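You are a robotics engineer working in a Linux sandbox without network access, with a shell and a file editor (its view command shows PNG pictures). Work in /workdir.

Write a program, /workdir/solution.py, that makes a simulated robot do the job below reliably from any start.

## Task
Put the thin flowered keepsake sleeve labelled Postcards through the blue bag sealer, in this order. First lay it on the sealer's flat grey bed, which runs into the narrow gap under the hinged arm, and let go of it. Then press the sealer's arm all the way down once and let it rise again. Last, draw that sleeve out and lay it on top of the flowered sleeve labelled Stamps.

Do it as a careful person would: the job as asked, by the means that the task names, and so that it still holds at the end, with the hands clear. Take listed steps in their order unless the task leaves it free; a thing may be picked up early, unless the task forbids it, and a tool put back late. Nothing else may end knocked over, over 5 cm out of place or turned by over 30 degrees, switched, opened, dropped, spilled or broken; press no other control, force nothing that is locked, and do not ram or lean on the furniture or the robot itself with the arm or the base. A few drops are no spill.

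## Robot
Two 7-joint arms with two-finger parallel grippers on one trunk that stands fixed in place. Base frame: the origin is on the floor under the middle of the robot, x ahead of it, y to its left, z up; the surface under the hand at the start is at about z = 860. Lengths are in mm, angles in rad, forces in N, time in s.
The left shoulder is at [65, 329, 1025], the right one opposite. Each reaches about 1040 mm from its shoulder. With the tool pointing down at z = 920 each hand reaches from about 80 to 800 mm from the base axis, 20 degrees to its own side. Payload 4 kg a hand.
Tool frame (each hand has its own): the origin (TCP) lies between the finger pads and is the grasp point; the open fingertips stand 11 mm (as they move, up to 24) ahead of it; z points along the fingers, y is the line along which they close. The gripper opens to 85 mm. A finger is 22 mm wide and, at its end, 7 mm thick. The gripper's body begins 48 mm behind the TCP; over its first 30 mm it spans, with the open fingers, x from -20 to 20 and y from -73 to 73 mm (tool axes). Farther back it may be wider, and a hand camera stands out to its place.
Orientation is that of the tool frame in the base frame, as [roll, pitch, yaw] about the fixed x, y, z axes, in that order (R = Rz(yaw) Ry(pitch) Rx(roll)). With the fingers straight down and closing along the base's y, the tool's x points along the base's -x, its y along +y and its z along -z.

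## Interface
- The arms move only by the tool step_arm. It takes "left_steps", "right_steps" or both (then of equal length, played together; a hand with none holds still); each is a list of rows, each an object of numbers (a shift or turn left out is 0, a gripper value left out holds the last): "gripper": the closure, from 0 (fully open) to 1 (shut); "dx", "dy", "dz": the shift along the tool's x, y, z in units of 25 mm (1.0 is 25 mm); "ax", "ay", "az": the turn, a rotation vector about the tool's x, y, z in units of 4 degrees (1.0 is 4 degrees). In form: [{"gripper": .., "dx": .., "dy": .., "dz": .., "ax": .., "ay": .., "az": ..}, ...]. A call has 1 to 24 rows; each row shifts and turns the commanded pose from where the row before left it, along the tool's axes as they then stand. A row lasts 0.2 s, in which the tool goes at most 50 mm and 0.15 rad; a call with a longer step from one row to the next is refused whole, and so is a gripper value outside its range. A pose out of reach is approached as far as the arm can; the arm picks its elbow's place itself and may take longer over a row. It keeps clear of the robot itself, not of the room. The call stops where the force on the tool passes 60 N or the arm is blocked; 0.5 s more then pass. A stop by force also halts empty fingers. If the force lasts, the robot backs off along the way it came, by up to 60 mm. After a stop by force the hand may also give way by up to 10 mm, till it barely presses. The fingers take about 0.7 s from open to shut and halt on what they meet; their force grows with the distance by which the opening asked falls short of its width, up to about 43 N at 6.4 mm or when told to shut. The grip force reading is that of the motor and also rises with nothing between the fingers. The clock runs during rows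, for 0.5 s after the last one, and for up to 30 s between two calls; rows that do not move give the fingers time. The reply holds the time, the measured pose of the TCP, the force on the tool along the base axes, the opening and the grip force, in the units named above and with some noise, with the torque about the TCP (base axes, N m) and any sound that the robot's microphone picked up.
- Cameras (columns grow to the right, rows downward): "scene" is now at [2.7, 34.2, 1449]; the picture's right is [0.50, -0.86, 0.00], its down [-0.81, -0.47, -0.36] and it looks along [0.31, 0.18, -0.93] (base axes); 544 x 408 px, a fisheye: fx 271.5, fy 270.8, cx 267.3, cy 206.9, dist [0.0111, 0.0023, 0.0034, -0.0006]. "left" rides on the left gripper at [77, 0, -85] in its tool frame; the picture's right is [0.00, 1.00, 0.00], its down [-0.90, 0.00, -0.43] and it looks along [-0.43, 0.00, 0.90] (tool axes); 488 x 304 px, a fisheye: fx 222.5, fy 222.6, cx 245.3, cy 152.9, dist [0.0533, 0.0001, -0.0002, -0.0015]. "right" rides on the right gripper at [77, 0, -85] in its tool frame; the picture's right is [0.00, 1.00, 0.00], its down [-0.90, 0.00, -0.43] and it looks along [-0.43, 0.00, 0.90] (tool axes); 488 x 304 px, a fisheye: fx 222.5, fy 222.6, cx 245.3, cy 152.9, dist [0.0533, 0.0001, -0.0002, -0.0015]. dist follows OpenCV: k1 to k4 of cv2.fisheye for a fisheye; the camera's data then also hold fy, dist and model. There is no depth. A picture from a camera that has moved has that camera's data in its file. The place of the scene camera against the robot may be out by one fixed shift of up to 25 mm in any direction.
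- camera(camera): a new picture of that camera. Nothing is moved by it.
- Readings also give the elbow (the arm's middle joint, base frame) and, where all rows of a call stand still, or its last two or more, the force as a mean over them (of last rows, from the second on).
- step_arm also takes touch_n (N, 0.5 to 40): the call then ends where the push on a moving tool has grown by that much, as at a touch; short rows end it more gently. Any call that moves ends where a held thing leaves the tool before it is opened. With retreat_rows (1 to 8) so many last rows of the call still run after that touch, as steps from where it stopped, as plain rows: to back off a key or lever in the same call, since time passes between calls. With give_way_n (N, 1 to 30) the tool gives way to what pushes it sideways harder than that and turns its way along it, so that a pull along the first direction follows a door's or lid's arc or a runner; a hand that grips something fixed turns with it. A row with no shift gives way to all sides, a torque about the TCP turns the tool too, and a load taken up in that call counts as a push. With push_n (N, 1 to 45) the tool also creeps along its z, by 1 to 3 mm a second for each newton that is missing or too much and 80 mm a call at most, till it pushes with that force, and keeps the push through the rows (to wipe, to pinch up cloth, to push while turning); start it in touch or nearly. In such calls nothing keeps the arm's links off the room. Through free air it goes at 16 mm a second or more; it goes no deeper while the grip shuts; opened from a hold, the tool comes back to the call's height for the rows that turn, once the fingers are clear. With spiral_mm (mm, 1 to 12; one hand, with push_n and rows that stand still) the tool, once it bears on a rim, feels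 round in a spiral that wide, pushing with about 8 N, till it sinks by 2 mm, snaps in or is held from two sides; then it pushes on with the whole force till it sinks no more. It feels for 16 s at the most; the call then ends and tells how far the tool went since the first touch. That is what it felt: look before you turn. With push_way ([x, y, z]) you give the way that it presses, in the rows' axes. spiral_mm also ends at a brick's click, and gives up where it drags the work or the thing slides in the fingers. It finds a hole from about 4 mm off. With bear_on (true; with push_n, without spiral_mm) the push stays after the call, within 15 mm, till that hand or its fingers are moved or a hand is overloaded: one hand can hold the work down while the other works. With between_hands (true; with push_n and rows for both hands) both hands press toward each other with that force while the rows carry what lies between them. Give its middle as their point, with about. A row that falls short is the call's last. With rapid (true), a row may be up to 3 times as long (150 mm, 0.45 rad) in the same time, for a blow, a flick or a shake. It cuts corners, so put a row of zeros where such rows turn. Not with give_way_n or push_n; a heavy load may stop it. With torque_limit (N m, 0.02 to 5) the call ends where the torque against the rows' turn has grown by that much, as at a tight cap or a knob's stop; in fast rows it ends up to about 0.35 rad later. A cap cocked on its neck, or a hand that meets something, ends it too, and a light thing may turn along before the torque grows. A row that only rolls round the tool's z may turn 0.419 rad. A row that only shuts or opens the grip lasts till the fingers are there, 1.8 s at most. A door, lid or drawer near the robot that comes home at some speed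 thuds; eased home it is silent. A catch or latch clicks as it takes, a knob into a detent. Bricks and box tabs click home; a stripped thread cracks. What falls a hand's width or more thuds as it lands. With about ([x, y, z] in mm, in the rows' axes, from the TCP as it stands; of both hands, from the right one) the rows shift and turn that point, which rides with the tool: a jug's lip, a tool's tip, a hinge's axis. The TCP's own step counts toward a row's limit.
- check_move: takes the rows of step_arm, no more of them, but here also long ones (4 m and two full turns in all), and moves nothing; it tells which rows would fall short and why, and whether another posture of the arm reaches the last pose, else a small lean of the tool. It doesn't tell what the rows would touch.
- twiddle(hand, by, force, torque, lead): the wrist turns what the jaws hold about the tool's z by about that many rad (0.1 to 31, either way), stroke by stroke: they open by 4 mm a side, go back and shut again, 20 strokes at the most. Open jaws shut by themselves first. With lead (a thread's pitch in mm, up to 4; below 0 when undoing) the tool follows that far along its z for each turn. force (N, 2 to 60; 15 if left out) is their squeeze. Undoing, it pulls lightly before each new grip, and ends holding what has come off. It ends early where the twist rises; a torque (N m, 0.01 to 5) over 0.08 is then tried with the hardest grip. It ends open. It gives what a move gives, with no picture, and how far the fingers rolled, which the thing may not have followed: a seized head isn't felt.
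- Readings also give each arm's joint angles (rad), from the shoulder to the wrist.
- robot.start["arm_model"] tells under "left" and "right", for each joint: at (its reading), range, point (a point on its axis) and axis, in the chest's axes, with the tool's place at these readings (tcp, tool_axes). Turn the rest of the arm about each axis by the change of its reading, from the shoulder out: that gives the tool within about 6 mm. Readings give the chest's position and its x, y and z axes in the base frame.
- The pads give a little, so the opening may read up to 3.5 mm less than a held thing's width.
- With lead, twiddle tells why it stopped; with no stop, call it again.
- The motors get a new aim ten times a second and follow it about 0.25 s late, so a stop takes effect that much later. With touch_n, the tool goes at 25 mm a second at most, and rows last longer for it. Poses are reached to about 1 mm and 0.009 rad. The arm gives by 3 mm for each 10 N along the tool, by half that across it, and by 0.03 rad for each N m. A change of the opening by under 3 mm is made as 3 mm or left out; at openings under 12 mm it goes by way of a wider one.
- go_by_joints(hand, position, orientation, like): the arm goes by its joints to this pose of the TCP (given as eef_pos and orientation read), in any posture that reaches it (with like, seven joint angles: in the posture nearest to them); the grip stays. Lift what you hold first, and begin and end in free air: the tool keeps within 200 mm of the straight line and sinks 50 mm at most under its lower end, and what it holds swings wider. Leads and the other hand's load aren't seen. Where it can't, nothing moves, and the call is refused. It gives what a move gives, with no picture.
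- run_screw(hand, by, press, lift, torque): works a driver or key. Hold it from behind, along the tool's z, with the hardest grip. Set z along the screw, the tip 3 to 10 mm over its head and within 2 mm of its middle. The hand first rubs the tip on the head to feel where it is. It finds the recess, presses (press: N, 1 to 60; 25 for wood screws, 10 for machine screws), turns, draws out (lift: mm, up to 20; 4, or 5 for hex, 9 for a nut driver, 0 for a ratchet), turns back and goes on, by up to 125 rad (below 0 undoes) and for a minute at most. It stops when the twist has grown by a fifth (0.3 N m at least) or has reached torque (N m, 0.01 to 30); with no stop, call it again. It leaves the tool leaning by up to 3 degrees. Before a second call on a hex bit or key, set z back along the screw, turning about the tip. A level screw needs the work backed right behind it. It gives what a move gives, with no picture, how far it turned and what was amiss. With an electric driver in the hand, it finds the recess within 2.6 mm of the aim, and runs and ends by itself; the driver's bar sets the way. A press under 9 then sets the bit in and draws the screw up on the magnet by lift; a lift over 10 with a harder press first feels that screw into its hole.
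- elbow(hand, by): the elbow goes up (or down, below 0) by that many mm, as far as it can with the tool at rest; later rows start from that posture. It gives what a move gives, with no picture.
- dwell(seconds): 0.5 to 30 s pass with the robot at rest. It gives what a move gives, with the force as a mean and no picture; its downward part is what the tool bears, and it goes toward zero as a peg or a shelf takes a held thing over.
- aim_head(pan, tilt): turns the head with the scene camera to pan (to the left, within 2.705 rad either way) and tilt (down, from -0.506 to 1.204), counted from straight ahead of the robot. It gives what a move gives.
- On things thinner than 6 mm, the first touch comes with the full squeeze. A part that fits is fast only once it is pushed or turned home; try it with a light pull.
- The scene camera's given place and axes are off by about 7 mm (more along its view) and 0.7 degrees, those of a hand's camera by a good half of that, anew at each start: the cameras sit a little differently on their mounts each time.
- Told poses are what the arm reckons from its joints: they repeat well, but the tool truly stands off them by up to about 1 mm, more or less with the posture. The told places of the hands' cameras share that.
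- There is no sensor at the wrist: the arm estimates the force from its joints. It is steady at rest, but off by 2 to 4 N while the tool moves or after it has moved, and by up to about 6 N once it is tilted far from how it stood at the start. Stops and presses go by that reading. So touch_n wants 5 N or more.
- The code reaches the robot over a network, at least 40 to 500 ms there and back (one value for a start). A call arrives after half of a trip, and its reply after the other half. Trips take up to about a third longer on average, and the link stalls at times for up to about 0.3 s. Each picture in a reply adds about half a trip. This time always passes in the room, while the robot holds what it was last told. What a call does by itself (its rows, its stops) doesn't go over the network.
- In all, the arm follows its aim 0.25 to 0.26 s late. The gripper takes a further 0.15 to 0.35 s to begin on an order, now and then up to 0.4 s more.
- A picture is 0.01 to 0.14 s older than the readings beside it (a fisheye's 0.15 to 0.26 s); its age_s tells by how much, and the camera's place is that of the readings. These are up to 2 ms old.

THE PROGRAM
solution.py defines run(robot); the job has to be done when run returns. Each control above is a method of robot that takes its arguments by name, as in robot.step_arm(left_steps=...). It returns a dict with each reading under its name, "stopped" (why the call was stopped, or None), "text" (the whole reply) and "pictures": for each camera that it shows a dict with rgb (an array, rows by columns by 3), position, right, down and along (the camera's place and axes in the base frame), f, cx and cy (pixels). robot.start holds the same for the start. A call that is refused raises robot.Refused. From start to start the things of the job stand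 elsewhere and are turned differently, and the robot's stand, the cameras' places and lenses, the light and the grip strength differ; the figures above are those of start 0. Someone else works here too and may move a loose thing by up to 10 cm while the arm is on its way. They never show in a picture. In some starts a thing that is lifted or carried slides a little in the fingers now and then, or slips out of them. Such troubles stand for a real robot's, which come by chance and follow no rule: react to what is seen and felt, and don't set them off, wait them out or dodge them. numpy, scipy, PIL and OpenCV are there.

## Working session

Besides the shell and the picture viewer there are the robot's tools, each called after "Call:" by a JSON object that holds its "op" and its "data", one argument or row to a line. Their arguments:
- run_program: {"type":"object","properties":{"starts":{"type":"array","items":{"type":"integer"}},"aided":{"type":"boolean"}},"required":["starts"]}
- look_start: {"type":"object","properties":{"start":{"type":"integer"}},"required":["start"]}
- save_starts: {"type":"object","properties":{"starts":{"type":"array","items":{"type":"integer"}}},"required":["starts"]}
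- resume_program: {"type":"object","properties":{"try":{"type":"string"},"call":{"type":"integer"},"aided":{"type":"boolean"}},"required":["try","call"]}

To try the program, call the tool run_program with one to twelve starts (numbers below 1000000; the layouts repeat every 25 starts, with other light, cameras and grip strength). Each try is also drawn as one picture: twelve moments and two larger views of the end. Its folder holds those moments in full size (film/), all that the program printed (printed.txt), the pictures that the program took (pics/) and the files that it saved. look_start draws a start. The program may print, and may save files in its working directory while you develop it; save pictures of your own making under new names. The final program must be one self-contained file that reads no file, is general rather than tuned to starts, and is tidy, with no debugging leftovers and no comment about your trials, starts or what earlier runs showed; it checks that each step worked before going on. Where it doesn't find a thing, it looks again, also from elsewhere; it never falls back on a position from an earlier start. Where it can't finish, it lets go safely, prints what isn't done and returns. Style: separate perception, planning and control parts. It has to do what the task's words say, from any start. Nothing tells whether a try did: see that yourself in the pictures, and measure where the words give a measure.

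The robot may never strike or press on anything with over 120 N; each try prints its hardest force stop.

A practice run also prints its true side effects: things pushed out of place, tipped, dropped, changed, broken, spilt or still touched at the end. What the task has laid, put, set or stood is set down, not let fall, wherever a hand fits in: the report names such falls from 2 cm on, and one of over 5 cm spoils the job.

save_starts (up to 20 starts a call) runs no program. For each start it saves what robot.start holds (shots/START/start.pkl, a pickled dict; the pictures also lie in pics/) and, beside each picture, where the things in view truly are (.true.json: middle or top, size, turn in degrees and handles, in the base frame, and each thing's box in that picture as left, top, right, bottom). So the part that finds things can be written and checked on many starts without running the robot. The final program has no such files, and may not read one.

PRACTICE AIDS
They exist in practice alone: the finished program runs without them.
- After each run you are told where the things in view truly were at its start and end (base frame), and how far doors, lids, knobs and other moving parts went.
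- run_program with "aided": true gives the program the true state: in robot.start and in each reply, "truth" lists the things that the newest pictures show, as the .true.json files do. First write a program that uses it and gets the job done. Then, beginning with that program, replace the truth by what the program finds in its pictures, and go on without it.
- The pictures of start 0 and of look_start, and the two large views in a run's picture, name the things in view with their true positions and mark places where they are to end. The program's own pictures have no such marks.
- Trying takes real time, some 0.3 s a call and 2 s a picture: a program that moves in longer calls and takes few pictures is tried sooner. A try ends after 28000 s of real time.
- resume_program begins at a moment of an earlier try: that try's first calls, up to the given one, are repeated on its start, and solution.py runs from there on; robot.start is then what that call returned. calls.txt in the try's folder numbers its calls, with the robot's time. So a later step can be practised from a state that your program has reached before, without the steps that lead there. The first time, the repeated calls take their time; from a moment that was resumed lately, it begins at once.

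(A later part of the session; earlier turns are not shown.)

Call:
{"op": "run_program", "data": {
  "starts": [27,31,38,46,30,34,35,37,41,43,44,49],
  "aided": true
}}

```text
start 27: the program ran to its end; ended at 361 s after 258 calls; force stops 0; side effects: none; picture: runs/025_start27/film.png
truly, at the start (base frame, mm): keepsake sleeve middle [190.0, 117.0, 861.0], turned -180.0 degrees; bag sealer bed top [390.0, 145.0, 910.0], turned 90.0 degrees; bag sealer arm middle [460.0, 151.0, 976.0], turned to -0.0 degrees (shut 0.0, open 16.0); keepsake sleeve middle [393.0, -226.0, 861.0], turned 101.0 degrees; bag sealer timer dial middle [406.0, -5.0, 884.0], turned to 0.0 degrees (shut 0.0, open 120.0); bag sealer middle [382.0, 130.0, 902.0], turned -90.0 degrees; slide viewer power switch middle [395.0, -380.0, 909.0], turned to -0.0 degrees (shut 0.0, open 40.0); slide viewer middle [490.0, -430.0, 945.0], turned -90.0 degrees; bag sealer cord middle [639.0, 136.0, 875.0]
truly, at the end (base frame, mm): keepsake sleeve middle [393.0, -225.0, 864.0], turned -80.0 degrees; bag sealer bed top [390.0, 145.0, 910.0], turned 90.0 degrees; bag sealer arm middle [460.0, 151.0, 976.0], turned to -0.0 degrees (shut 0.0, open 16.0); keepsake sleeve middle [393.0, -226.0, 861.0], turned 101.0 degrees; slide viewer focus dial middle [392.0, -465.0, 903.0], turned to 0.0 degrees (shut 0.0, open 180.0); photo slide middle [310.0, -600.0, 865.0], turned -90.0 degrees; slide viewer power switch middle [395.0, -380.0, 909.0], turned to -0.0 degrees (shut 0.0, open 40.0); photo slide middle [250.0, -600.0, 865.0], turned -90.0 degrees; slide viewer middle [490.0, -430.0, 945.0], turned -90.0 degrees; photo slide middle [310.0, -660.0, 865.0], turned -90.0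 degrees; slide tray middle [280.0, -660.0, 866.0], turned 90.0 degrees; photo slide middle [250.0, -660.0, 865.0], turned -90.0 degrees; photo slide middle [310.0, -720.0, 865.0], turned -90.0 degrees; photo slide middle [250.0, -720.0, 865.0], turned -90.0 degrees; bag sealer middle [383.0, 130.0, 902.0], turned -90.0 degrees; brass bangle middle [240.0, -870.0, 866.0], turned 90.0 degrees
truly, parts that move: bag sealer arm turns from 0 (shut) to 16 (open) degrees: -0 at the start, -0 to 14.6 on the way, -0 at the end; bag sealer timer dial turns from 0 (shut) to 120 (open) degrees: 0 at the start, 0 to 0 on the way, 0 at the end; slide viewer power switch turns from 0 (shut) to 40 (open) degrees: -0 at the start, -0 to -0 on the way, -0 at the end; slide viewer focus dial turns from 0 (shut) to 180 (open) degrees: 0 at the start, 0 to 0 on the way, 0 at the end
Done.

start 31: the program ran to its end; ended at 939 s after 537 calls; force stops 0; side effects: none; picture: runs/025_start31/film.png
truly, at the start (base frame, mm): keepsake sleeve middle [240.0, 118.0, 861.0], turned -180.0 degrees; bag sealer bed top [440.0, 145.0, 910.0], turned 90.0 degrees; bag sealer arm middle [510.0, 151.0, 976.0], turned to -0.0 degrees (shut 0.0, open 16.0); keepsake sleeve middle [487.0, -171.0, 861.0], turned 11.0 degrees; bag sealer timer dial middle [456.0, -5.0, 884.0], turned to 0.0 degrees (shut 0.0, open 120.0); bag sealer middle [432.0, 130.0, 902.0], turned -90.0 degrees; slide viewer power switch middle [445.0, -380.0, 909.0], turned to -0.0 degrees (shut 0.0, open 40.0)
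truly, at the end (base frame, mm): keepsake sleeve middle [361.0, 243.0, 911.0], turned -97.0 degrees; bag sealer bed top [440.0, 145.0, 910.0], turned 90.0 degrees; bag sealer arm middle [510.0, 151.0, 976.0], turned to -0.0 degrees (shut 0.0, open 16.0); keepsake sleeve middle [487.0, -171.0, 861.0], turned 11.0 degrees; slide viewer focus dial middle [442.0, -465.0, 903.0], turned to 0.0 degrees (shut 0.0, open 180.0); photo slide middle [300.0, -600.0, 865.0], turned -90.0 degrees; photo slide middle [360.0, -600.0, 865.0], turned -90.0 degrees; photo slide middle [300.0, -660.0, 865.0], turned -90.0 degrees; slide tray middle [330.0, -660.0, 866.0], turned 90.0 degrees; photo slide middle [360.0, -660.0, 865.0], turned -90.0 degrees; slide viewer power switch middle [445.0, -380.0, 909.0], turned to -0.0 degrees (shut 0.0, open 40.0); photo slide middle [300.0, -720.0, 865.0], turned -90.0 degrees; photo slide middle [360.0, -720.0, 865.0], turned -90.0 degrees; slide viewer middle [540.0, -430.0, 945.0], turned -90.0 degrees; bag sealer middle [432.0, 130.0, 902.0], turned -90.0 degrees; brass bangle middle [290.0, -870.0, 866.0], turned 90.0 degrees
truly, parts that move: bag sealer arm turns from 0 (shut) to 16 (open) degrees: -0 at the start, -0 to 14.6 on the way, -0 at the end; bag sealer timer dial turns from 0 (shut) to 120 (open) degrees: 0 at the start, 0 to 0 on the way, 0 at the end; slide viewer power switch turns from 0 (shut) to 40 (open) degrees: -0 at the start, -0 to -0 on the way, -0 at the end; slide viewer focus dial turns from 0 (shut) to 180 (open) degrees: 0 at the start, 0 to 0 on the way, 0 at the end
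Not done: laying the sleeve on the Stamps sleeve.

start 38: the program ran to its end; ended at 1373 s after 965 calls; force stops 0; side effects: none; picture: runs/025_start38/film.png
truly, at the start (base frame, mm): keepsake sleeve middle [240.0, 167.0, 861.0], turned -180.0 degrees; bag sealer bed top [440.0, 195.0, 910.0], turned 90.0 degrees; bag sealer arm middle [510.0, 201.0, 976.0], turned to -0.0 degrees (shut 0.0, open 16.0); keepsake sleeve middle [464.0, -111.0, 861.0], turned -14.0 degrees; bag sealer timer dial middle [456.0, 45.0, 884.0], turned to 0.0 degrees (shut 0.0, open 120.0); bag sealer middle [432.0, 180.0, 902.0], turned -90.0 degrees; slide viewer power switch middle [445.0, -330.0, 909.0], turned to -0.0 degrees (shut 0.0, open 40.0); slide viewer middle [540.0, -380.0, 945.0], turned -90.0 degrees; bag sealer cord middle [689.0, 186.0, 875.0]; slide viewer focus dial middle [442.0, -415.0, 903.0], turned to 0.0 degrees (shut 0.0, open 180.0); bag sealer plug middle [788.0, 180.0, 970.0], turned -90.0 degrees
truly, at the end (base frame, mm): keepsake sleeve middle [477.0, -77.0, 864.0], turned -11.0 degrees; bag sealer bed top [440.0, 197.0, 910.0], turned 90.0 degrees; bag sealer arm middle [510.0, 204.0, 976.0], turned to -0.0 degrees (shut 0.0, open 16.0); keepsake sleeve middle [465.0, -112.0, 861.0], turned -13.0 degrees; photo slide middle [300.0, -550.0, 865.0], turned -90.0 degrees; photo slide middle [360.0, -550.0, 865.0], turned -90.0 degrees; slide tray middle [330.0, -610.0, 866.0], turned 90.0 degrees; photo slide middle [300.0, -610.0, 865.0], turned -90.0 degrees; photo slide middle [360.0, -610.0, 865.0], turned -90.0 degrees; slide viewer focus dial middle [442.0, -415.0, 903.0], turned to 0.0 degrees (shut 0.0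, open 180.0); photo slide middle [300.0, -670.0, 865.0], turned -90.0 degrees; photo slide middle [360.0, -670.0, 865.0], turned -90.0 degrees; slide viewer power switch middle [445.0, -330.0, 909.0], turned to -0.0 degrees (shut 0.0, open 40.0); slide viewer middle [540.0, -380.0, 945.0], turned -90.0 degrees; bag sealer middle [433.0, 182.0, 902.0], turned -90.0 degrees; brass bangle middle [290.0, -820.0, 866.0], turned 90.0 degrees
truly, parts that move: bag sealer arm turns from 0 (shut) to 16 (open) degrees: -0 at the start, -0 to 14.7 on the way, -0 at the end; bag sealer timer dial turns from 0 (shut) to 120 (open) degrees: 0 at the start, 0 to 0 on the way, 0 at the end; slide viewer power switch turns from 0 (shut) to 40 (open) degrees: -0 at the start, -0 to -0 on the way, -0 at the end; slide viewer focus dial turns from 0 (shut) to 180 (open) degrees: 0 at the start, 0 to 0 on the way, 0 at the end
Not done: laying the sleeve on the Stamps sleeve.

start 46: the program ran to its end; ended at 606 s after 416 calls; force stops 0; side effects: none; picture: runs/025_start46/film.png
truly, at the start (base frame, mm): keepsake sleeve middle [190.0, 117.0, 861.0], turned -180.0 degrees; bag sealer bed top [390.0, 145.0, 910.0], turned 90.0 degrees; bag sealer arm middle [460.0, 151.0, 976.0], turned to -0.0 degrees (shut 0.0, open 16.0); keepsake sleeve middle [416.0, -195.0, 861.0], turned 174.0 degrees; bag sealer timer dial middle [406.0, -5.0, 884.0], turned to 0.0 degrees (shut 0.0, open 120.0); bag sealer middle [382.0, 130.0, 902.0], turned -90.0 degrees; slide viewer power switch middle [395.0, -380.0, 909.0], turned to -0.0 degrees (shut 0.0, open 40.0); bag sealer cord middle [639.0, 136.0, 875.0]; slide viewer middle [490.0, -430.0, 945.0],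 turned -90.0 degrees; bag sealer plug middle [738.0, 130.0, 970.0], turned -90.0 degrees
truly, at the end (base frame, mm): keepsake sleeve middle [471.0, -154.0, 864.0], turned -56.0 degrees; bag sealer bed top [390.0, 122.0, 910.0], turned 91.0 degrees; bag sealer arm middle [460.0, 129.0, 976.0], turned to -0.0 degrees (shut 0.0, open 16.0); keepsake sleeve middle [416.0, -195.0, 861.0], turned 174.0 degrees; slide viewer focus dial middle [392.0, -465.0, 903.0], turned to 0.0 degrees (shut 0.0, open 180.0); photo slide middle [310.0, -600.0, 865.0], turned -90.0 degrees; photo slide middle [250.0, -600.0, 865.0], turned -90.0 degrees; slide viewer power switch middle [395.0, -380.0, 909.0], turned to -0.0 degrees (shut 0.0, open 40.0); slide viewer middle [490.0, -430.0, 945.0], turned -90.0 degrees; photo slide middle [310.0, -660.0, 865.0], turned -90.0 degrees; slide tray middle [280.0, -660.0, 866.0], turned 90.0 degrees; photo slide middle [250.0, -660.0, 865.0], turned -90.0 degrees; photo slide middle [310.0, -720.0, 865.0], turned -90.0 degrees; photo slide middle [250.0, -720.0, 865.0], turned -90.0 degrees; bag sealer middle [383.0, 107.0, 902.0], turned -89.0 degrees; slide viewer plug middle [738.0, -550.0, 970.0], turned -90.0 degrees
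truly, parts that move: bag sealer arm turns from 0 (shut) to 16 (open) degrees: -0 at the start, -0 to 14.6 on the way, -0 at the end; bag sealer timer dial turns from 0 (shut) to 120 (open) degrees: 0 at the start, 0 to 0 on the way, 0 at the end; slide viewer power switch turns from 0 (shut) to 40 (open) degrees: -0 at the start, -0 to -0 on the way, -0 at the end; slide viewer focus dial turns from 0 (shut) to 180 (open) degrees: 0 at the start, 0 to 0 on the way, 0 at the end
Done.

start 30: the program ran to its end; ended at 1351 s after 895 calls; force stops 0; side effects: none; picture: runs/025_start30/film.png
truly, at the start (base frame, mm): keepsake sleeve middle [190.0, 117.0, 861.0], turned -180.0 degrees; bag sealer bed top [390.0, 145.0, 910.0], turned 90.0 degrees; bag sealer arm middle [460.0, 151.0, 976.0], turned to -0.0 degrees (shut 0.0, open 16.0); keepsake sleeve middle [488.0, -185.0, 861.0], turned 23.0 degrees; bag sealer timer dial middle [406.0, -5.0, 884.0], turned to 0.0 degrees (shut 0.0, open 120.0); bag sealer middle [382.0, 130.0, 902.0], turned -90.0 degrees; slide viewer power switch middle [395.0, -380.0, 909.0], turned to -0.0 degrees (shut 0.0, open 40.0); slide viewer middle [490.0, -430.0, 945.0], turned -90.0 degrees; bag sealer cord middle [639.0, 136.0, 875.0]; bag sealer plug middle [738.0, 130.0, 970.0], turned -90.0 degrees; slide viewer focus dial middle [392.0, -465.0, 903.0], turned to 0.0 degrees (shut 0.0, open 180.0)
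truly, at the end (base frame, mm): keepsake sleeve middle [488.0, -145.0, 864.0], turned 0.0 degrees; bag sealer bed top [390.0, 125.0, 910.0], turned 90.0 degrees; bag sealer arm middle [460.0, 131.0, 976.0], turned to -0.0 degrees (shut 0.0, open 16.0); keepsake sleeve middle [485.0, -187.0, 861.0], turned 21.0 degrees; slide viewer focus dial middle [392.0, -465.0, 903.0], turned to 0.0 degrees (shut 0.0, open 180.0); photo slide middle [310.0, -600.0, 865.0], turned -90.0 degrees; slide viewer power switch middle [395.0, -380.0, 909.0], turned to -0.0 degrees (shut 0.0, open 40.0); photo slide middle [250.0, -600.0, 865.0], turned -90.0 degrees; slide viewer middle [490.0, -430.0, 945.0], turned -90.0 degrees; photo slide middle [310.0, -660.0, 865.0], turned -90.0 degrees; slide tray middle [280.0, -660.0, 866.0], turned 90.0 degrees; photo slide middle [250.0, -660.0, 865.0], turned -90.0 degrees; photo slide middle [310.0, -720.0, 865.0], turned -90.0 degrees; photo slide middle [250.0, -720.0, 865.0], turned -90.0 degrees; bag sealer middle [382.0, 110.0, 902.0], turned -90.0 degrees; slide viewer plug middle [738.0, -550.0, 970.0], turned -90.0 degrees
truly, parts that move: bag sealer arm turns from 0 (shut) to 16 (open) degrees: -0 at the start, -0 to 14.6 on the way, -0 at the end; bag sealer timer dial turns from 0 (shut) to 120 (open) degrees: 0 at the start, 0 to 0 on the way, 0 at the end; slide viewer power switch turns from 0 (shut) to 40 (open) degrees: -0 at the start, -0 to -0 on the way, -0 at the end; slide viewer focus dial turns from 0 (shut) to 180 (open) degrees: 0 at the start, 0 to 0 on the way, 0 at the end
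Not done: laying the sleeve on the Stamps sleeve.

start 34: the program ran to its end; ended at 410 s after 263 calls; force stops 0; side effects: none; picture: runs/025_start34/film.png
truly, at the start (base frame, mm): keepsake sleeve middle [191.0, 76.0, 861.0], turned -178.0 degrees; bag sealer bed top [390.0, 195.0, 910.0], turned 90.0 degrees; bag sealer arm middle [460.0, 201.0, 976.0], turned to -0.0 degrees (shut 0.0, open 16.0); keepsake sleeve middle [256.0, -158.0, 861.0], turned 116.0 degrees; bag sealer timer dial middle [406.0, 45.0, 884.0], turned to 0.0 degrees (shut 0.0, open 120.0); bag sealer middle [382.0, 180.0, 902.0], turned -90.0 degrees; slide viewer power switch middle [395.0, -330.0, 909.0], turned to -0.0 degrees (shut 0.0, open 40.0); slide viewer middle [490.0, -380.0, 945.0], turned -90.0 degrees; slide viewer focus dial middle [392.0, -415.0, 903.0], turned to 0.0 degrees (shut 0.0, open 180.0)
truly, at the end (base frame, mm): keepsake sleeve middle [259.0, -161.0, 864.0], turned -64.0 degrees; bag sealer bed top [390.0, 195.0, 910.0], turned 90.0 degrees; bag sealer arm middle [460.0, 201.0, 976.0], turned to -0.0 degrees (shut 0.0, open 16.0); keepsake sleeve middle [256.0, -159.0, 861.0], turned 117.0 degrees; photo slide middle [310.0, -550.0, 865.0], turned -90.0 degrees; slide viewer focus dial middle [392.0, -415.0, 903.0], turned to 0.0 degrees (shut 0.0, open 180.0); photo slide middle [310.0, -610.0, 865.0], turned -90.0 degrees; photo slide middle [250.0, -550.0, 865.0], turned -90.0 degrees; slide tray middle [280.0, -610.0, 866.0], turned 90.0 degrees; photo slide middle [250.0, -610.0, 865.0], turned -90.0 degrees; photo slide middle [310.0, -670.0, 865.0], turned -90.0 degrees; photo slide middle [250.0, -670.0,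 865.0], turned -90.0 degrees; slide viewer middle [490.0, -380.0, 945.0], turned -90.0 degrees; slide viewer power switch middle [395.0, -330.0, 909.0], turned to -0.0 degrees (shut 0.0, open 40.0); bag sealer middle [383.0, 180.0, 902.0], turned -90.0 degrees; brass bangle middle [240.0, -820.0, 866.0], turned 90.0 degrees
truly, parts that move: bag sealer arm turns from 0 (shut) to 16 (open) degrees: -0 at the start, -0 to 14.7 on the way, -0 at the end; bag sealer timer dial turns from 0 (shut) to 120 (open) degrees: 0 at the start, 0 to 0 on the way, 0 at the end; slide viewer power switch turns from 0 (shut) to 40 (open) degrees: -0 at the start, -0 to -0 on the way, -0 at the end; slide viewer focus dial turns from 0 (shut) to 180 (open) degrees: 0 at the start, 0 to 0 on the way, 0 at the end; ultrasonic cleaner lid turns from 0 (shut) to 100 (open) degrees: -0 at the start, -0 to -0 on the way, -0 at the end
Done.

start 35: the program ran to its end; ended at 1014 s after 624 calls; force stops 0; side effects: none; picture: runs/025_start35/film.png
truly, at the start (base frame, mm): keepsake sleeve middle [240.0, 118.0, 861.0], turned -180.0 degrees; bag sealer bed top [440.0, 145.0, 910.0], turned 90.0 degrees; bag sealer arm middle [510.0, 151.0, 976.0], turned to -0.0 degrees (shut 0.0, open 16.0); keepsake sleeve middle [287.0, -372.0, 861.0], turned -18.0 degrees; bag sealer timer dial middle [456.0, -5.0, 884.0], turned to 0.0 degrees (shut 0.0, open 120.0); bag sealer middle [432.0, 130.0, 902.0], turned -90.0 degrees; slide viewer power switch middle [445.0, -380.0, 909.0], turned to -0.0 degrees (shut 0.0, open 40.0); bag sealer cord middle [689.0, 137.0, 875.0]; bag sealer plug middle [788.0, 130.0, 970.0], turned -90.0 degrees; slide viewer middle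 [540.0, -430.0, 945.0], turned -90.0 degrees; slide viewer focus dial middle [442.0, -465.0, 903.0], turned to 0.0 degrees (shut 0.0, open 180.0)
truly, at the end (base frame, mm): keepsake sleeve middle [359.0, 239.0, 911.0], turned -89.0 degrees; bag sealer bed top [440.0, 145.0, 910.0], turned 90.0 degrees; bag sealer arm middle [510.0, 151.0, 976.0], turned to -0.0 degrees (shut 0.0, open 16.0); keepsake sleeve middle [287.0, -372.0, 861.0], turned -18.0 degrees; slide viewer focus dial middle [442.0, -465.0, 903.0], turned to 0.0 degrees (shut 0.0, open 180.0); photo slide middle [300.0, -600.0, 865.0], turned -90.0 degrees; photo slide middle [360.0, -600.0, 865.0], turned -90.0 degrees; photo slide middle [300.0, -660.0, 865.0], turned -90.0 degrees; slide tray middle [330.0, -660.0, 866.0], turned 90.0 degrees; photo slide middle [360.0, -660.0, 865.0], turned -90.0 degrees; slide viewer power switch middle [445.0, -380.0, 909.0], turned to -0.0 degrees (shut 0.0, open 40.0); photo slide middle [300.0, -720.0, 865.0], turned -90.0 degrees; photo slide middle [360.0, -720.0, 865.0], turned -90.0 degrees; slide viewer middle [540.0, -430.0, 945.0], turned -90.0 degrees; bag sealer middle [432.0, 130.0, 902.0], turned -90.0 degrees; brass bangle middle [290.0, -870.0, 866.0], turned 90.0 degrees
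truly, parts that move: bag sealer arm turns from 0 (shut) to 16 (open) degrees: -0 at the start, -0 to 14.6 on the way, -0 at the end; bag sealer timer dial turns from 0 (shut) to 120 (open) degrees: 0 at the start, 0 to 0 on the way, 0 at the end; slide viewer power switch turns from 0 (shut) to 40 (open) degrees: -0 at the start, -0 to -0 on the way, -0 at the end; slide viewer focus dial turns from 0 (shut) to 180 (open) degrees: 0 at the start, 0 to 0 on the way, 0 at the end
Not done: laying the sleeve on the Stamps sleeve.

start 37: the program ran to its end; ended at 343 s after 237 calls; force stops 0; side effects: none; picture: runs/025_start37/film.png
truly, at the start (base frame, mm): keepsake sleeve middle [240.0, 167.0, 861.0], turned -180.0 degrees; bag sealer bed top [440.0, 195.0, 910.0], turned 90.0 degrees; bag sealer arm middle [510.0, 201.0, 976.0], turned to -0.0 degrees (shut 0.0, open 16.0); keepsake sleeve middle [359.0, -125.0, 861.0], turned -112.0 degrees; bag sealer timer dial middle [456.0, 45.0, 884.0], turned to 0.0 degrees (shut 0.0, open 120.0); bag sealer middle [432.0, 180.0, 902.0], turned -90.0 degrees; slide viewer power switch middle [445.0, -330.0, 909.0], turned to -0.0 degrees (shut 0.0, open 40.0); slide viewer middle [540.0, -380.0, 945.0], turned -90.0 degrees; bag sealer cord middle [689.0, 186.0, 875.0]; slide viewer focus dial middle [442.0, -415.0, 903.0], turned to 0.0 degrees (shut 0.0, open 180.0); bag sealer plug middle [788.0, 180.0, 970.0], turned -90.0 degrees
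truly, at the end (base frame, mm): keepsake sleeve middle [357.0, -126.0, 864.0], turned -111.0 degrees; bag sealer bed top [440.0, 195.0, 910.0], turned 90.0 degrees; bag sealer arm middle [510.0, 201.0, 976.0], turned to -0.0 degrees (shut 0.0, open 16.0); keepsake sleeve middle [358.0, -126.0, 861.0], turned -111.0 degrees; photo slide middle [360.0, -550.0, 865.0], turned -90.0 degrees; photo slide middle [300.0, -550.0, 865.0], turned -90.0 degrees; photo slide middle [360.0, -610.0, 865.0], turned -90.0 degrees; slide tray middle [330.0, -610.0, 866.0], turned 90.0 degrees; photo slide middle [300.0, -610.0, 865.0], turned -90.0 degrees; slide viewer focus dial middle [442.0, -415.0, 903.0], turned to 0.0 degrees (shut 0.0, open 180.0); photo slide middle [360.0, -670.0, 865.0], turned -90.0 degrees; photo slide middle [300.0, -670.0, 865.0], turned -90.0 degrees; slide viewer power switch middle [445.0, -330.0, 909.0], turned to -0.0 degrees (shut 0.0, open 40.0); slide viewer middle [540.0, -380.0, 945.0], turned -90.0 degrees; bag sealer middle [433.0, 180.0, 902.0], turned -90.0 degrees; brass bangle middle [290.0, -820.0, 866.0], turned 90.0 degrees
truly, parts that move: bag sealer arm turns from 0 (shut) to 16 (open) degrees: -0 at the start, -0 to 14.6 on the way, -0 at the end; bag sealer timer dial turns from 0 (shut) to 120 (open) degrees: 0 at the start, 0 to 0 on the way, 0 at the end; slide viewer power switch turns from 0 (shut) to 40 (open) degrees: -0 at the start, -0 to -0 on the way, -0 at the end; slide viewer focus dial turns from 0 (shut) to 180 (open) degrees: 0 at the start, 0 to 0 on the way, 0 at the end; ultrasonic cleaner lid turns from 0 (shut) to 100 (open) degrees: -0 at the start, -0 to -0 on the way, -0 at the end
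Done.

start 41: the program ran to its end; ended at 547 s after 351 calls; force stops 0; side effects: none; picture: runs/025_start41/film.png
truly, at the start (base frame, mm): keepsake sleeve middle [246.0, 160.0, 861.0], turned -174.0 degrees; bag sealer bed top [440.0, 145.0, 910.0], turned 90.0 degrees; bag sealer arm middle [510.0, 151.0, 976.0], turned to -0.0 degrees (shut 0.0, open 16.0); keepsake sleeve middle [295.0, -198.0, 861.0], turned -154.0 degrees; bag sealer timer dial middle [456.0, -5.0, 884.0], turned to 0.0 degrees (shut 0.0, open 120.0); bag sealer middle [432.0, 130.0, 902.0], turned -90.0 degrees; slide viewer power switch middle [445.0, -380.0, 909.0], turned to -0.0 degrees (shut 0.0, open 40.0)
truly, at the end (base frame, mm): keepsake sleeve middle [294.0, -198.0, 864.0], turned 26.0 degrees; bag sealer bed top [440.0, 145.0, 910.0], turned 90.0 degrees; bag sealer arm middle [510.0, 151.0, 976.0], turned to -0.0 degrees (shut 0.0, open 16.0); keepsake sleeve middle [295.0, -198.0, 861.0], turned -154.0 degrees; slide viewer focus dial middle [442.0, -465.0, 903.0], turned to 0.0 degrees (shut 0.0, open 180.0); photo slide middle [300.0, -600.0, 865.0], turned -90.0 degrees; photo slide middle [360.0, -600.0, 865.0], turned -90.0 degrees; photo slide middle [300.0, -660.0, 865.0], turned -90.0 degrees; slide tray middle [330.0, -660.0, 866.0], turned 90.0 degrees; photo slide middle [360.0, -660.0, 865.0], turned -90.0 degrees; slide viewer power switch middle [445.0, -380.0, 909.0], turned to -0.0 degrees (shut 0.0, open 40.0); photo slide middle [300.0, -720.0, 865.0], turned -90.0 degrees; photo slide middle [360.0, -720.0, 865.0], turned -90.0 degrees; slide viewer middle [540.0, -430.0, 945.0], turned -90.0 degrees; bag sealer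 middle [433.0, 130.0, 902.0], turned -90.0 degrees; brass bangle middle [290.0, -870.0, 866.0], turned 90.0 degrees
truly, parts that move: bag sealer arm turns from 0 (shut) to 16 (open) degrees: -0 at the start, -0 to 14.7 on the way, -0 at the end; bag sealer timer dial turns from 0 (shut) to 120 (open) degrees: 0 at the start, 0 to 0 on the way, 0 at the end; slide viewer power switch turns from 0 (shut) to 40 (open) degrees: -0 at the start, -0 to -0 on the way, -0 at the end; slide viewer focus dial turns from 0 (shut) to 180 (open) degrees: 0 at the start, 0 to 0 on the way, 0 at the end
Done.

start 43: the program ran to its end; ended at 481 s after 339 calls; force stops 0; side effects: none; picture: runs/025_start43/film.png
truly, at the start (base frame, mm): keepsake sleeve middle [190.0, 168.0, 861.0], turned -180.0 degrees; bag sealer bed top [390.0, 195.0, 910.0], turned 90.0 degrees; bag sealer arm middle [460.0, 201.0, 976.0], turned to -0.0 degrees (shut 0.0, open 16.0); keepsake sleeve middle [258.0, -125.0, 861.0], turned 141.0 degrees; bag sealer timer dial middle [406.0, 45.0, 884.0], turned to 0.0 degrees (shut 0.0, open 120.0); bag sealer middle [382.0, 180.0, 902.0], turned -90.0 degrees; slide viewer power switch middle [395.0, -330.0, 909.0], turned to -0.0 degrees (shut 0.0, open 40.0); slide viewer middle [490.0, -380.0, 945.0], turned -90.0 degrees; bag sealer cord middle [639.0, 187.0, 875.0]; bag sealer plug middle [738.0, 180.0, 970.0], turned -90.0 degrees
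truly, at the end (base frame, mm): keepsake sleeve middle [259.0, -124.0, 864.0], turned -47.0 degrees; bag sealer bed top [390.0, 195.0, 910.0], turned 90.0 degrees; bag sealer arm middle [460.0, 201.0, 976.0], turned to -0.0 degrees (shut 0.0, open 16.0); keepsake sleeve middle [258.0, -125.0, 861.0], turned 141.0 degrees; photo slide middle [310.0, -550.0, 865.0], turned -90.0 degrees; slide viewer focus dial middle [392.0, -415.0, 903.0], turned to 0.0 degrees (shut 0.0, open 180.0); photo slide middle [310.0, -610.0, 865.0], turned -90.0 degrees; photo slide middle [250.0, -550.0, 865.0], turned -90.0 degrees; slide tray middle [280.0, -610.0, 866.0], turned 90.0 degrees; photo slide middle [250.0, -610.0, 865.0], turned -90.0 degrees; photo slide middle [310.0, -670.0, 865.0], turned -90.0 degrees; photo slide middle [250.0, -670.0, 865.0], turned -90.0 degrees; slide viewer middle [490.0, -380.0, 945.0], turned -90.0 degrees; slide viewer power switch middle [395.0, -330.0, 909.0], turned to -0.0 degrees (shut 0.0, open 40.0); bag sealer middle [382.0, 180.0, 902.0], turned -90.0 degrees; brass bangle middle [240.0, -820.0, 866.0], turned 90.0 degrees
truly, parts that move: bag sealer arm turns from 0 (shut) to 16 (open) degrees: -0 at the start, -0 to 14.7 on the way, -0 at the end; bag sealer timer dial turns from 0 (shut) to 120 (open) degrees: 0 at the start, 0 to 0 on the way, 0 at the end; slide viewer power switch turns from 0 (shut) to 40 (open) degrees: -0 at the start, -0 to -0 on the way, -0 at the end; slide viewer focus dial turns from 0 (shut) to 180 (open) degrees: 0 at the start, 0 to 0 on the way, 0 at the end; ultrasonic cleaner lid turns from 0 (shut) to 100 (open) degrees: -0 at the start, -0 to -0 on the way, -0 at the end
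Done.

start 44: the program ran to its end; ended at 678 s after 384 calls; force stops 0; side effects: none; picture: runs/025_start44/film.png
truly, at the start (base frame, mm): keepsake sleeve middle [244.0, 224.0, 861.0], turned 5.0 degrees; bag sealer bed top [440.0, 145.0, 910.0], turned 90.0 degrees; bag sealer arm middle [510.0, 151.0, 976.0], turned to -0.0 degrees (shut 0.0, open 16.0); keepsake sleeve middle [430.0, -195.0, 861.0], turned 137.0 degrees; bag sealer timer dial middle [456.0, -5.0, 884.0], turned to 0.0 degrees (shut 0.0, open 120.0); bag sealer middle [432.0, 130.0, 902.0], turned -90.0 degrees; slide viewer power switch middle [445.0, -380.0, 909.0], turned to -0.0 degrees (shut 0.0, open 40.0); slide viewer middle [540.0, -430.0, 945.0], turned -90.0 degrees
truly, at the end (base frame, mm): keepsake sleeve middle [358.0, 244.0, 911.0], turned -84.0 degrees; bag sealer bed top [440.0, 145.0, 910.0], turned 90.0 degrees; bag sealer arm middle [510.0, 151.0, 976.0], turned to -0.0 degrees (shut 0.0, open 16.0); keepsake sleeve middle [430.0, -195.0, 861.0], turned 137.0 degrees; slide viewer focus dial middle [442.0, -465.0, 903.0], turned to 0.0 degrees (shut 0.0, open 180.0); photo slide middle [300.0, -600.0, 865.0], turned -90.0 degrees; photo slide middle [360.0, -600.0, 865.0], turned -90.0 degrees; slide tray middle [330.0, -660.0, 866.0], turned 90.0 degrees; photo slide middle [300.0, -660.0, 865.0], turned -90.0 degrees; photo slide middle [360.0, -660.0, 865.0], turned -90.0 degrees; slide viewer power switch middle [445.0, -380.0, 909.0], turned to -0.0 degrees (shut 0.0, open 40.0); photo slide middle [300.0, -720.0, 865.0], turned -90.0 degrees; photo slide middle [360.0, -720.0, 865.0], turned -90.0 degrees; slide viewer middle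 [540.0, -430.0, 945.0], turned -90.0 degrees; bag sealer middle [433.0, 130.0, 902.0], turned -90.0 degrees; brass bangle middle [290.0, -870.0, 866.0], turned 90.0 degrees
truly, parts that move: bag sealer arm turns from 0 (shut) to 16 (open) degrees: -0 at the start, -0 to 14.7 on the way, -0 at the end; bag sealer timer dial turns from 0 (shut) to 120 (open) degrees: 0 at the start, 0 to 0 on the way, 0 at the end; slide viewer power switch turns from 0 (shut) to 40 (open) degrees: -0 at the start, -0 to -0 on the way, -0 at the end; slide viewer focus dial turns from 0 (shut) to 180 (open) degrees: 0 at the start, 0 to 0 on the way, 0 at the end
Not done: laying the sleeve on the Stamps sleeve.

start 49: the program ran to its end; ended at 338 s after 218 calls; force stops 0; side effects: none; picture: runs/025_start49/film.png
truly, at the start (base frame, mm): keepsake sleeve middle [240.0, 168.0, 861.0], turned -180.0 degrees; bag sealer bed top [440.0, 195.0, 910.0], turned 90.0 degrees; bag sealer arm middle [510.0, 201.0, 976.0], turned to -0.0 degrees (shut 0.0, open 16.0); keepsake sleeve middle [479.0, -127.0, 861.0], turned 28.0 degrees; bag sealer timer dial middle [456.0, 45.0, 884.0], turned to 0.0 degrees (shut 0.0, open 120.0); bag sealer middle [432.0, 180.0, 902.0], turned -90.0 degrees; slide viewer power switch middle [445.0, -330.0, 909.0], turned to -0.0 degrees (shut 0.0, open 40.0); slide viewer middle [540.0, -380.0, 945.0], turned -90.0 degrees; bag sealer cord middle [689.0, 187.0, 875.0]; bag sealer plug middle [788.0, 180.0, 970.0], turned -90.0 degrees; slide viewer focus dial middle [442.0, -415.0, 903.0], turned to 0.0 degrees (shut 0.0, open 180.0)
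truly, at the end (base frame, mm): keepsake sleeve middle [485.0, -123.0, 864.0], turned 10.0 degrees; bag sealer bed top [440.0, 195.0, 910.0], turned 90.0 degrees; bag sealer arm middle [510.0, 201.0, 976.0], turned to -0.0 degrees (shut 0.0, open 16.0); keepsake sleeve middle [479.0, -127.0, 861.0], turned 28.0 degrees; photo slide middle [360.0, -550.0, 865.0], turned -90.0 degrees; photo slide middle [300.0, -550.0, 865.0], turned -90.0 degrees; photo slide middle [360.0, -610.0, 865.0], turned -90.0 degrees; slide tray middle [330.0, -610.0, 866.0], turned 90.0 degrees; photo slide middle [300.0, -610.0, 865.0], turned -90.0 degrees; slide viewer focus dial middle [442.0, -415.0, 903.0], turned to 0.0 degrees (shut 0.0, open 180.0); photo slide middle [360.0, -670.0, 865.0], turned -90.0 degrees; photo slide middle [300.0, -670.0, 865.0], turned -90.0 degrees; slide viewer power switch middle [445.0, -330.0, 909.0], turned to -0.0 degrees (shut 0.0, open 40.0); slide viewer middle [540.0, -380.0, 945.0], turned -90.0 degrees; bag sealer middle [432.0, 180.0, 902.0], turned -90.0 degrees; brass bangle middle [290.0, -820.0, 866.0], turned 90.0 degrees
truly, parts that move: bag sealer arm turns from 0 (shut) to 16 (open) degrees: -0 at the start, -0 to 14.6 on the way, -0 at the end; bag sealer timer dial turns from 0 (shut) to 120 (open) degrees: 0 at the start, 0 to 0 on the way, 0 at the end; slide viewer power switch turns from 0 (shut) to 40 (open) degrees: -0 at the start, -0 to -0 on the way, -0 at the end; slide viewer focus dial turns from 0 (shut) to 180 (open) degrees: 0 at the start, 0 to 0 on the way, 0 at the end
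Done.
```

```bash
cd /workdir; for s in 31 35 44; do echo == $s; awk '/press ok/{f=1} f' runs/025_start$s/log.txt | grep -v -E "TRUE" | cut -c1-150 | sed -n '2,15p'; done
```

```text
== 31
281#205 observe (438,169,913 y-8) sealer (509,144,910 y-1)
284#207 check_stamps (487,-171,863 y101)
284#207 >> slide [358. 250.]
304#220 observe (360,249,913 y-8) sealer (511,144,910 y-0)
304#220 >> carry_to_stamps 
324#230 pinch w 2.7 q [-0.6, 1.0, 0.1, 1.9, -0.8, 1.7, 1.4]
338#234 SHORT left [ 399. -157. 1054.] [ 422. -177. 1055.] [2.1, 0.6, 1.3, 2.1, -3.1, 0.3, 0.8]
338#234 Trouble: the left arm fell short of its aim.
364#245 observe (361,245,913 y-8) sealer (511,144,910 y-0)
364#245 >> slide [359. 249.]
374#249   swing [0.4, -0.1, -0.0, 1.6, -0.0, 1.7, 2.2]
387#262 observe (360,248,913 y-8) sealer (511,144,910 y-0)
387#262 >> carry_to_stamps 
407#272 pinch w 2.7 q [-0.5, 1.0, 0.2, 1.9, -0.8, 1.8, 1.5]
== 35
404#304 observe (438,168,913 y-5) sealer (510,144,910 y-1)
406#306 check_stamps (290,-368,863 y72)
406#306 >> slide [359. 250.]
428#319 observe (361,248,913 y-6) sealer (511,147,910 y-0)
428#319 >> carry_to_stamps 
448#329 pinch w 2.8 q [-0.7, 1.0, 0.0, 1.9, -0.8, 1.7, 1.4]
459#333 SHORT left [ 261. -320.  980.] [ 254. -325.  980.] [1.8, 0.6, 0.6, 1.9, -3.1, 0.2, 1.1]
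459#333 Trouble: the left arm fell short of its aim.
485#344 observe (358,242,913 y-5) sealer (511,146,910 y-0)
485#344 >> slide [359. 251.]
504#357   swing [0.3, -0.2, 0.0, 1.6, 0.0, 1.7, 2.3]
506#361 observe (361,248,913 y-5) sealer (511,147,910 y-0)
506#361 >> carry_to_stamps 
526#371 pinch w 2.8 q [-0.5, 1.0, 0.2, 1.9, -0.8, 1.8, 1.5]
== 44
222#174 observe (432,166,913 y4) sealer (509,141,910 y-1)
224#176 check_stamps (430,-195,863 y-133)
224#176 >> slide [359. 247.]
245#189 observe (362,246,913 y3) sealer (508,149,910 y0)
245#189 >> slide [355. 252.]
258#202 observe (356,250,913 y3) sealer (508,149,910 y0)
258#202 >> carry_to_stamps 
278#212 pinch w 2.8 q [-0.6, 1.0, 0.3, 2.0, -0.9, 1.8, 1.6]
289#215 SHORT left [ 376. -150.  980.] [ 379. -153.  980.] [1.9, 0.6, 1.0, 2.3, -3.1, 0.7, 1.0]
289#215 Trouble: the left arm fell short of its aim.
310#225 observe (358,249,913 y4) sealer (508,145,910 y0)
310#225 >> carry_to_stamps 
330#235 pinch w 2.8 q [-0.5, 1.0, 0.3, 2.0, -0.9, 1.8, 1.6]
341#238 SHORT left [ 377. -150.  980.] [ 380. -153.  980.] [1.8, 0.6, 1.0, 2.3, -3.1, 0.7, 1.0]
```

```bash
cd /workdir && for s in 46 38 30; do echo == $s; awk '/carry_to_stamps/{f=1} f' runs/025_start$s/log.txt | cut -c1-150 | head -24; done
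```

```text
== 46
295#214 >> carry_to_stamps 
316#224 pinch w 2.8 q [-1.3, 1.2, -0.8, 2.0, -0.4, 1.2, 0.9]
331#230     TRUE bag se(382,106,902 y0 t0) keepsa(407,-193,952 y85 t24)
331#230 in_hand (403,-191,956 y84 t24) expected (396,-191,960 y84 t24)
332#232 check_stamps (414,-194,863 y-96)
336#236     TRUE keepsa(400,-194,953 y85 t24)
336#236 in_hand (396,-191,957 y84 t24) expected (396,-191,957 y84 t24)
338#238 check_stamps (414,-194,863 y-96)
342#240 >> follow LAY h-6 t26
363#245   swing [-0.3, -0.2, 0.1, 1.6, 0.0, 1.7, 2.4]
366#249     TRUE keepsa(397,-194,864 y84 t0)
366#249 search ('Postcards',) ['(397,-194,863 y84)']
366#249 observe (397,-194,863 y84) sealer (459,145,910 y-1)
368#251 check_stamps (410,-123,863 y169)
368#251 >> slide [ 410. -123.]
377#258     TRUE keepsa(398,-194,864 y84 t0)
387#264     TRUE keepsa(407,-148,864 y84 t0)
387#264 search ('Postcards',) ['(407,-148,863 y84)']
387#264 observe (407,-148,863 y84) sealer (459,145,910 y-1)
389#266 check_stamps (421,-76,863 y170)
389#266 >> slide [421. -76.]
409#279     TRUE bag se(383,107,902 y1 t0) keepsa(368,-139,864 y45 t0)
409#279 search ('Postcards',) ['(368,-138,863 y45)']
409#279 observe (368,-138,863 y45) sealer (459,145,910 y-1)
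== 38
309#234 >> carry_to_stamps 
329#244 pinch w 2.7 q [-0.8, 1.0, 0.1, 1.8, -0.7, 1.7, 1.4]
347#250     TRUE keepsa(464,-107,974 y80 t24)
347#250 in_hand (470,-103,973 y80 t24) expected (452,-105,981 y80 t24)
348#252 check_stamps (468,-108,863 y76)
352#256     TRUE keepsa(447,-105,954 y75 t24)
352#256 in_hand (451,-102,954 y76 t24) expected (453,-102,954 y76 t24)
353#258 check_stamps (468,-108,863 y76)
356#260 >> follow LAY h-15 t26
376#265   swing [-0.4, -0.2, 0.1, 1.6, 0.0, 1.7, 2.4]
378#269     TRUE keepsa(454,-108,864 y75 t0)
378#269 search ('Postcards',) ['(461,-105,863 y75)']
378#269 observe (461,-105,863 y75) sealer (516,197,910 y-0)
380#271 check_stamps (485,-36,863 y161)
380#271 >> slide [485. -36.]
389#278     TRUE keepsa(455,-108,864 y75 t0)
403#286     TRUE keepsa(467,-79,864 y74 t0)
403#286 observe (469,-80,863 y74) sealer (516,197,910 y-0)
408#290 check_stamps (485,-36,863 y161)
408#290 >> slide [485. -36.]
431#305     TRUE keepsa(468,-78,864 y77 t0)
431#305 observe (470,-79,863 y77) sealer (516,197,910 y-0)
436#309 check_stamps (485,-36,863 y161)
436#309 >> slide [485. -36.]
== 30
392#280 >> carry_to_stamps 
412#290 pinch w 2.9 q [-1.3, 1.1, -0.8, 2.0, -0.4, 1.2, 0.9]
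428#296     TRUE bag se(382,110,902 y0 t0) keepsa(487,-182,949 y95 t24)
428#296 in_hand None expected (469,-185,959 y95 t24)
430#298 check_stamps (487,-184,863 y113)
434#300 >> follow LAY h5 t26
455#305   swing [-0.4, -0.2, 0.0, 1.6, 0.0, 1.7, 2.4]
458#309     TRUE keepsa(491,-183,864 y95 t0)
458#309 search ('Postcards',) ['(493,-184,863 y94)']
458#309 observe (493,-184,863 y94) sealer (460,145,910 y-0)
460#311 check_stamps (491,-111,863 y-179)
460#311 >> slide [ 491. -111.]
470#318     TRUE keepsa(490,-184,864 y95 t0)
481#324     TRUE keepsa(488,-146,864 y94 t0)
481#324 search ('Postcards',) ['(490,-146,863 y94)']
481#324 observe (490,-146,863 y94) sealer (460,145,910 y-0)
483#326 check_stamps (491,-111,863 y-179)
483#326 >> slide [ 491. -111.]
503#339 search ('Postcards',) ['(490,-146,863 y93)']
503#339 observe (490,-146,863 y93) sealer (460,145,910 y-0)
505#341 check_stamps (489,-73,863 y-180)
505#341 >> slide [489. -73.]
526#354     TRUE keepsa(487,-146,864 y93 t0) keepsa(488,-185,861 y112 t0)
526#354 search ('Postcards',) ['(489,-146,863 y92)']
```

```bash
cd /workdir && for s in 46 30; do echo == $s; grep -E "bag se|pinch|carry_to_st" runs/025_start$s/log.txt | cut -c1-120 | head -12; done; sed -n 222,230p runs/025_start46/calls.txt; ls runs/025_start46/pics | tr '\n' ' ' | sed 's/[0-9a-z_]*.json//g' | tail -c 700; for s in 27 34 37 41 43 49; do echo == $s; awk '/carry_to_stamps/{f=1} f' runs/025_start$s/log.txt | grep -E "pinch|TRUE|in_hand|LAY|Troub" | cut -c1-110 | head -5; done
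```

```text
== 46
9#7     TRUE bag se(382,130,902 y0 t0) keepsa(190,117,861 y-90 t0) keepsa(416,-195,861 y-96 t0)
83#62 pinch w 2.8 q [1.2, 1.2, -0.5, 1.7, 0.4, 1.9, 1.2]
139#101     TRUE bag se(383,130,902 y0 t0) keepsa(331,148,911 y-103 t0)
295#214 >> carry_to_stamps 
316#224 pinch w 2.8 q [-1.3, 1.2, -0.8, 2.0, -0.4, 1.2, 0.9]
331#230     TRUE bag se(382,106,902 y0 t0) keepsa(407,-193,952 y85 t24)
409#279     TRUE bag se(383,107,902 y1 t0) keepsa(368,-139,864 y45 t0)
== 30
9#7     TRUE bag se(382,130,902 y0 t0) keepsa(190,117,861 y-90 t0) keepsa(488,-185,861 y113 t0)
86#62 pinch w 2.9 q [1.2, 1.2, -0.5, 1.7, 0.4, 1.9, 1.2]
162#118     TRUE bag se(383,130,902 y0 t0)
392#280 >> carry_to_stamps 
412#290 pinch w 2.9 q [-1.3, 1.1, -0.8, 2.0, -0.4, 1.2, 0.9]
428#296     TRUE bag se(382,110,902 y0 t0) keepsa(487,-182,949 y95 t24)
222 309.9 s step_arm
223 312.1 s step_arm
224 315.9 s step_arm
225 316.1 s check_move
226 321.6 s step_arm
227 327.1 s step_arm
228 329.6 s step_arm
229 330.7 s dwell
230 330.9 s camera
png  207_left.png  211_left.png  227_left.png  232_left.png  234_scene.png  241_left.png  248_left.png  256_left.png  266_scene.png  268_left.png  272_scene.png  274_left.png  286_scene.png  288_scene.png  295_right.png  301_scene.png  303_scene.png  310_right.png  316_scene.png  318_scene.png  325_right.png  331_scene.png  333_scene.png  340_right.png  346_scene.png  348_scene.png  355_right.png  361_scene.png  363_scene.png  370_right.png  376_scene.png  378_scene.png  385_right.png  391_scene.png  393_scene.png  400_right.png  406_scene.png  408_scene.png  415_right.png  421_scene.png  423_scene.png  430_right.png  436_scene.png  438_scene.png  445_right.png  451_scene.png  453_scene.png == 27
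323#238 pinch w 2.8 q [-1.3, 1.1, -0.7, 2.0, -0.4, 1.3, 0.9]
334#243     TRUE keepsa(393,-221,942 y11 t42)
334#243 in_hand None expected (391,-220,945 y10 t42)
338#247 >> follow LAY h-80 t44
359#256     TRUE keepsa(393,-225,864 y10 t0)
== 34
367#243 pinch w 2.8 q [-1.3, 1.1, -0.7, 1.9, -0.4, 1.4, 1.0]
379#248     TRUE keepsa(258,-159,962 y30 t42)
379#248 in_hand None expected (258,-155,966 y30 t42)
385#252 >> follow LAY h-60 t44
407#261     TRUE keepsa(256,-159,861 y-153 t0) keepsa(259,-161,864 y26 t0)
== 37
311#219 pinch w 2.9 q [-0.7, 1.0, 0.2, 1.9, -0.8, 1.8, 1.5]
322#224     TRUE keepsa(359,-121,942 y-20 t42)
322#224 in_hand (357,-122,942 y-20 t42) expected (359,-120,945 y-20 t42)
326#228 >> follow LAY h-110 t44
341#235     TRUE keepsa(357,-126,864 y-21 t0) keepsa(358,-126,861 y-21 t0)
== 41
505#331 pinch w 2.7 q [-0.6, 0.9, 0.1, 2.0, -0.8, 1.7, 1.5]
516#336     TRUE keepsa(296,-202,966 y115 t42)
516#336 in_hand None expected (294,-198,970 y115 t42)
522#340 >> follow LAY h-65 t44
544#349     TRUE keepsa(294,-198,864 y116 t0)
== 43
314#229 pinch w 2.6 q [-1.4, 1.1, -0.7, 1.9, -0.3, 1.4, 0.9]
326#234     TRUE keepsa(262,-129,956 y40 t42)
326#234 in_hand None expected (257,-122,966 y40 t42)
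331#238 >> follow LAY h-51 t44
352#247     TRUE keepsa(270,-140,864 y42 t0)
== 49
287#197 pinch w 3.0 q [-0.7, 1.0, 0.2, 1.9, -0.8, 1.8, 1.5]
307#203     TRUE keepsa(471,-125,955 y100 t24)
307#203 in_hand None expected (464,-127,959 y100 t24)
312#207 >> follow LAY h10 t26
336#216     TRUE keepsa(485,-123,864 y100 t0)
```

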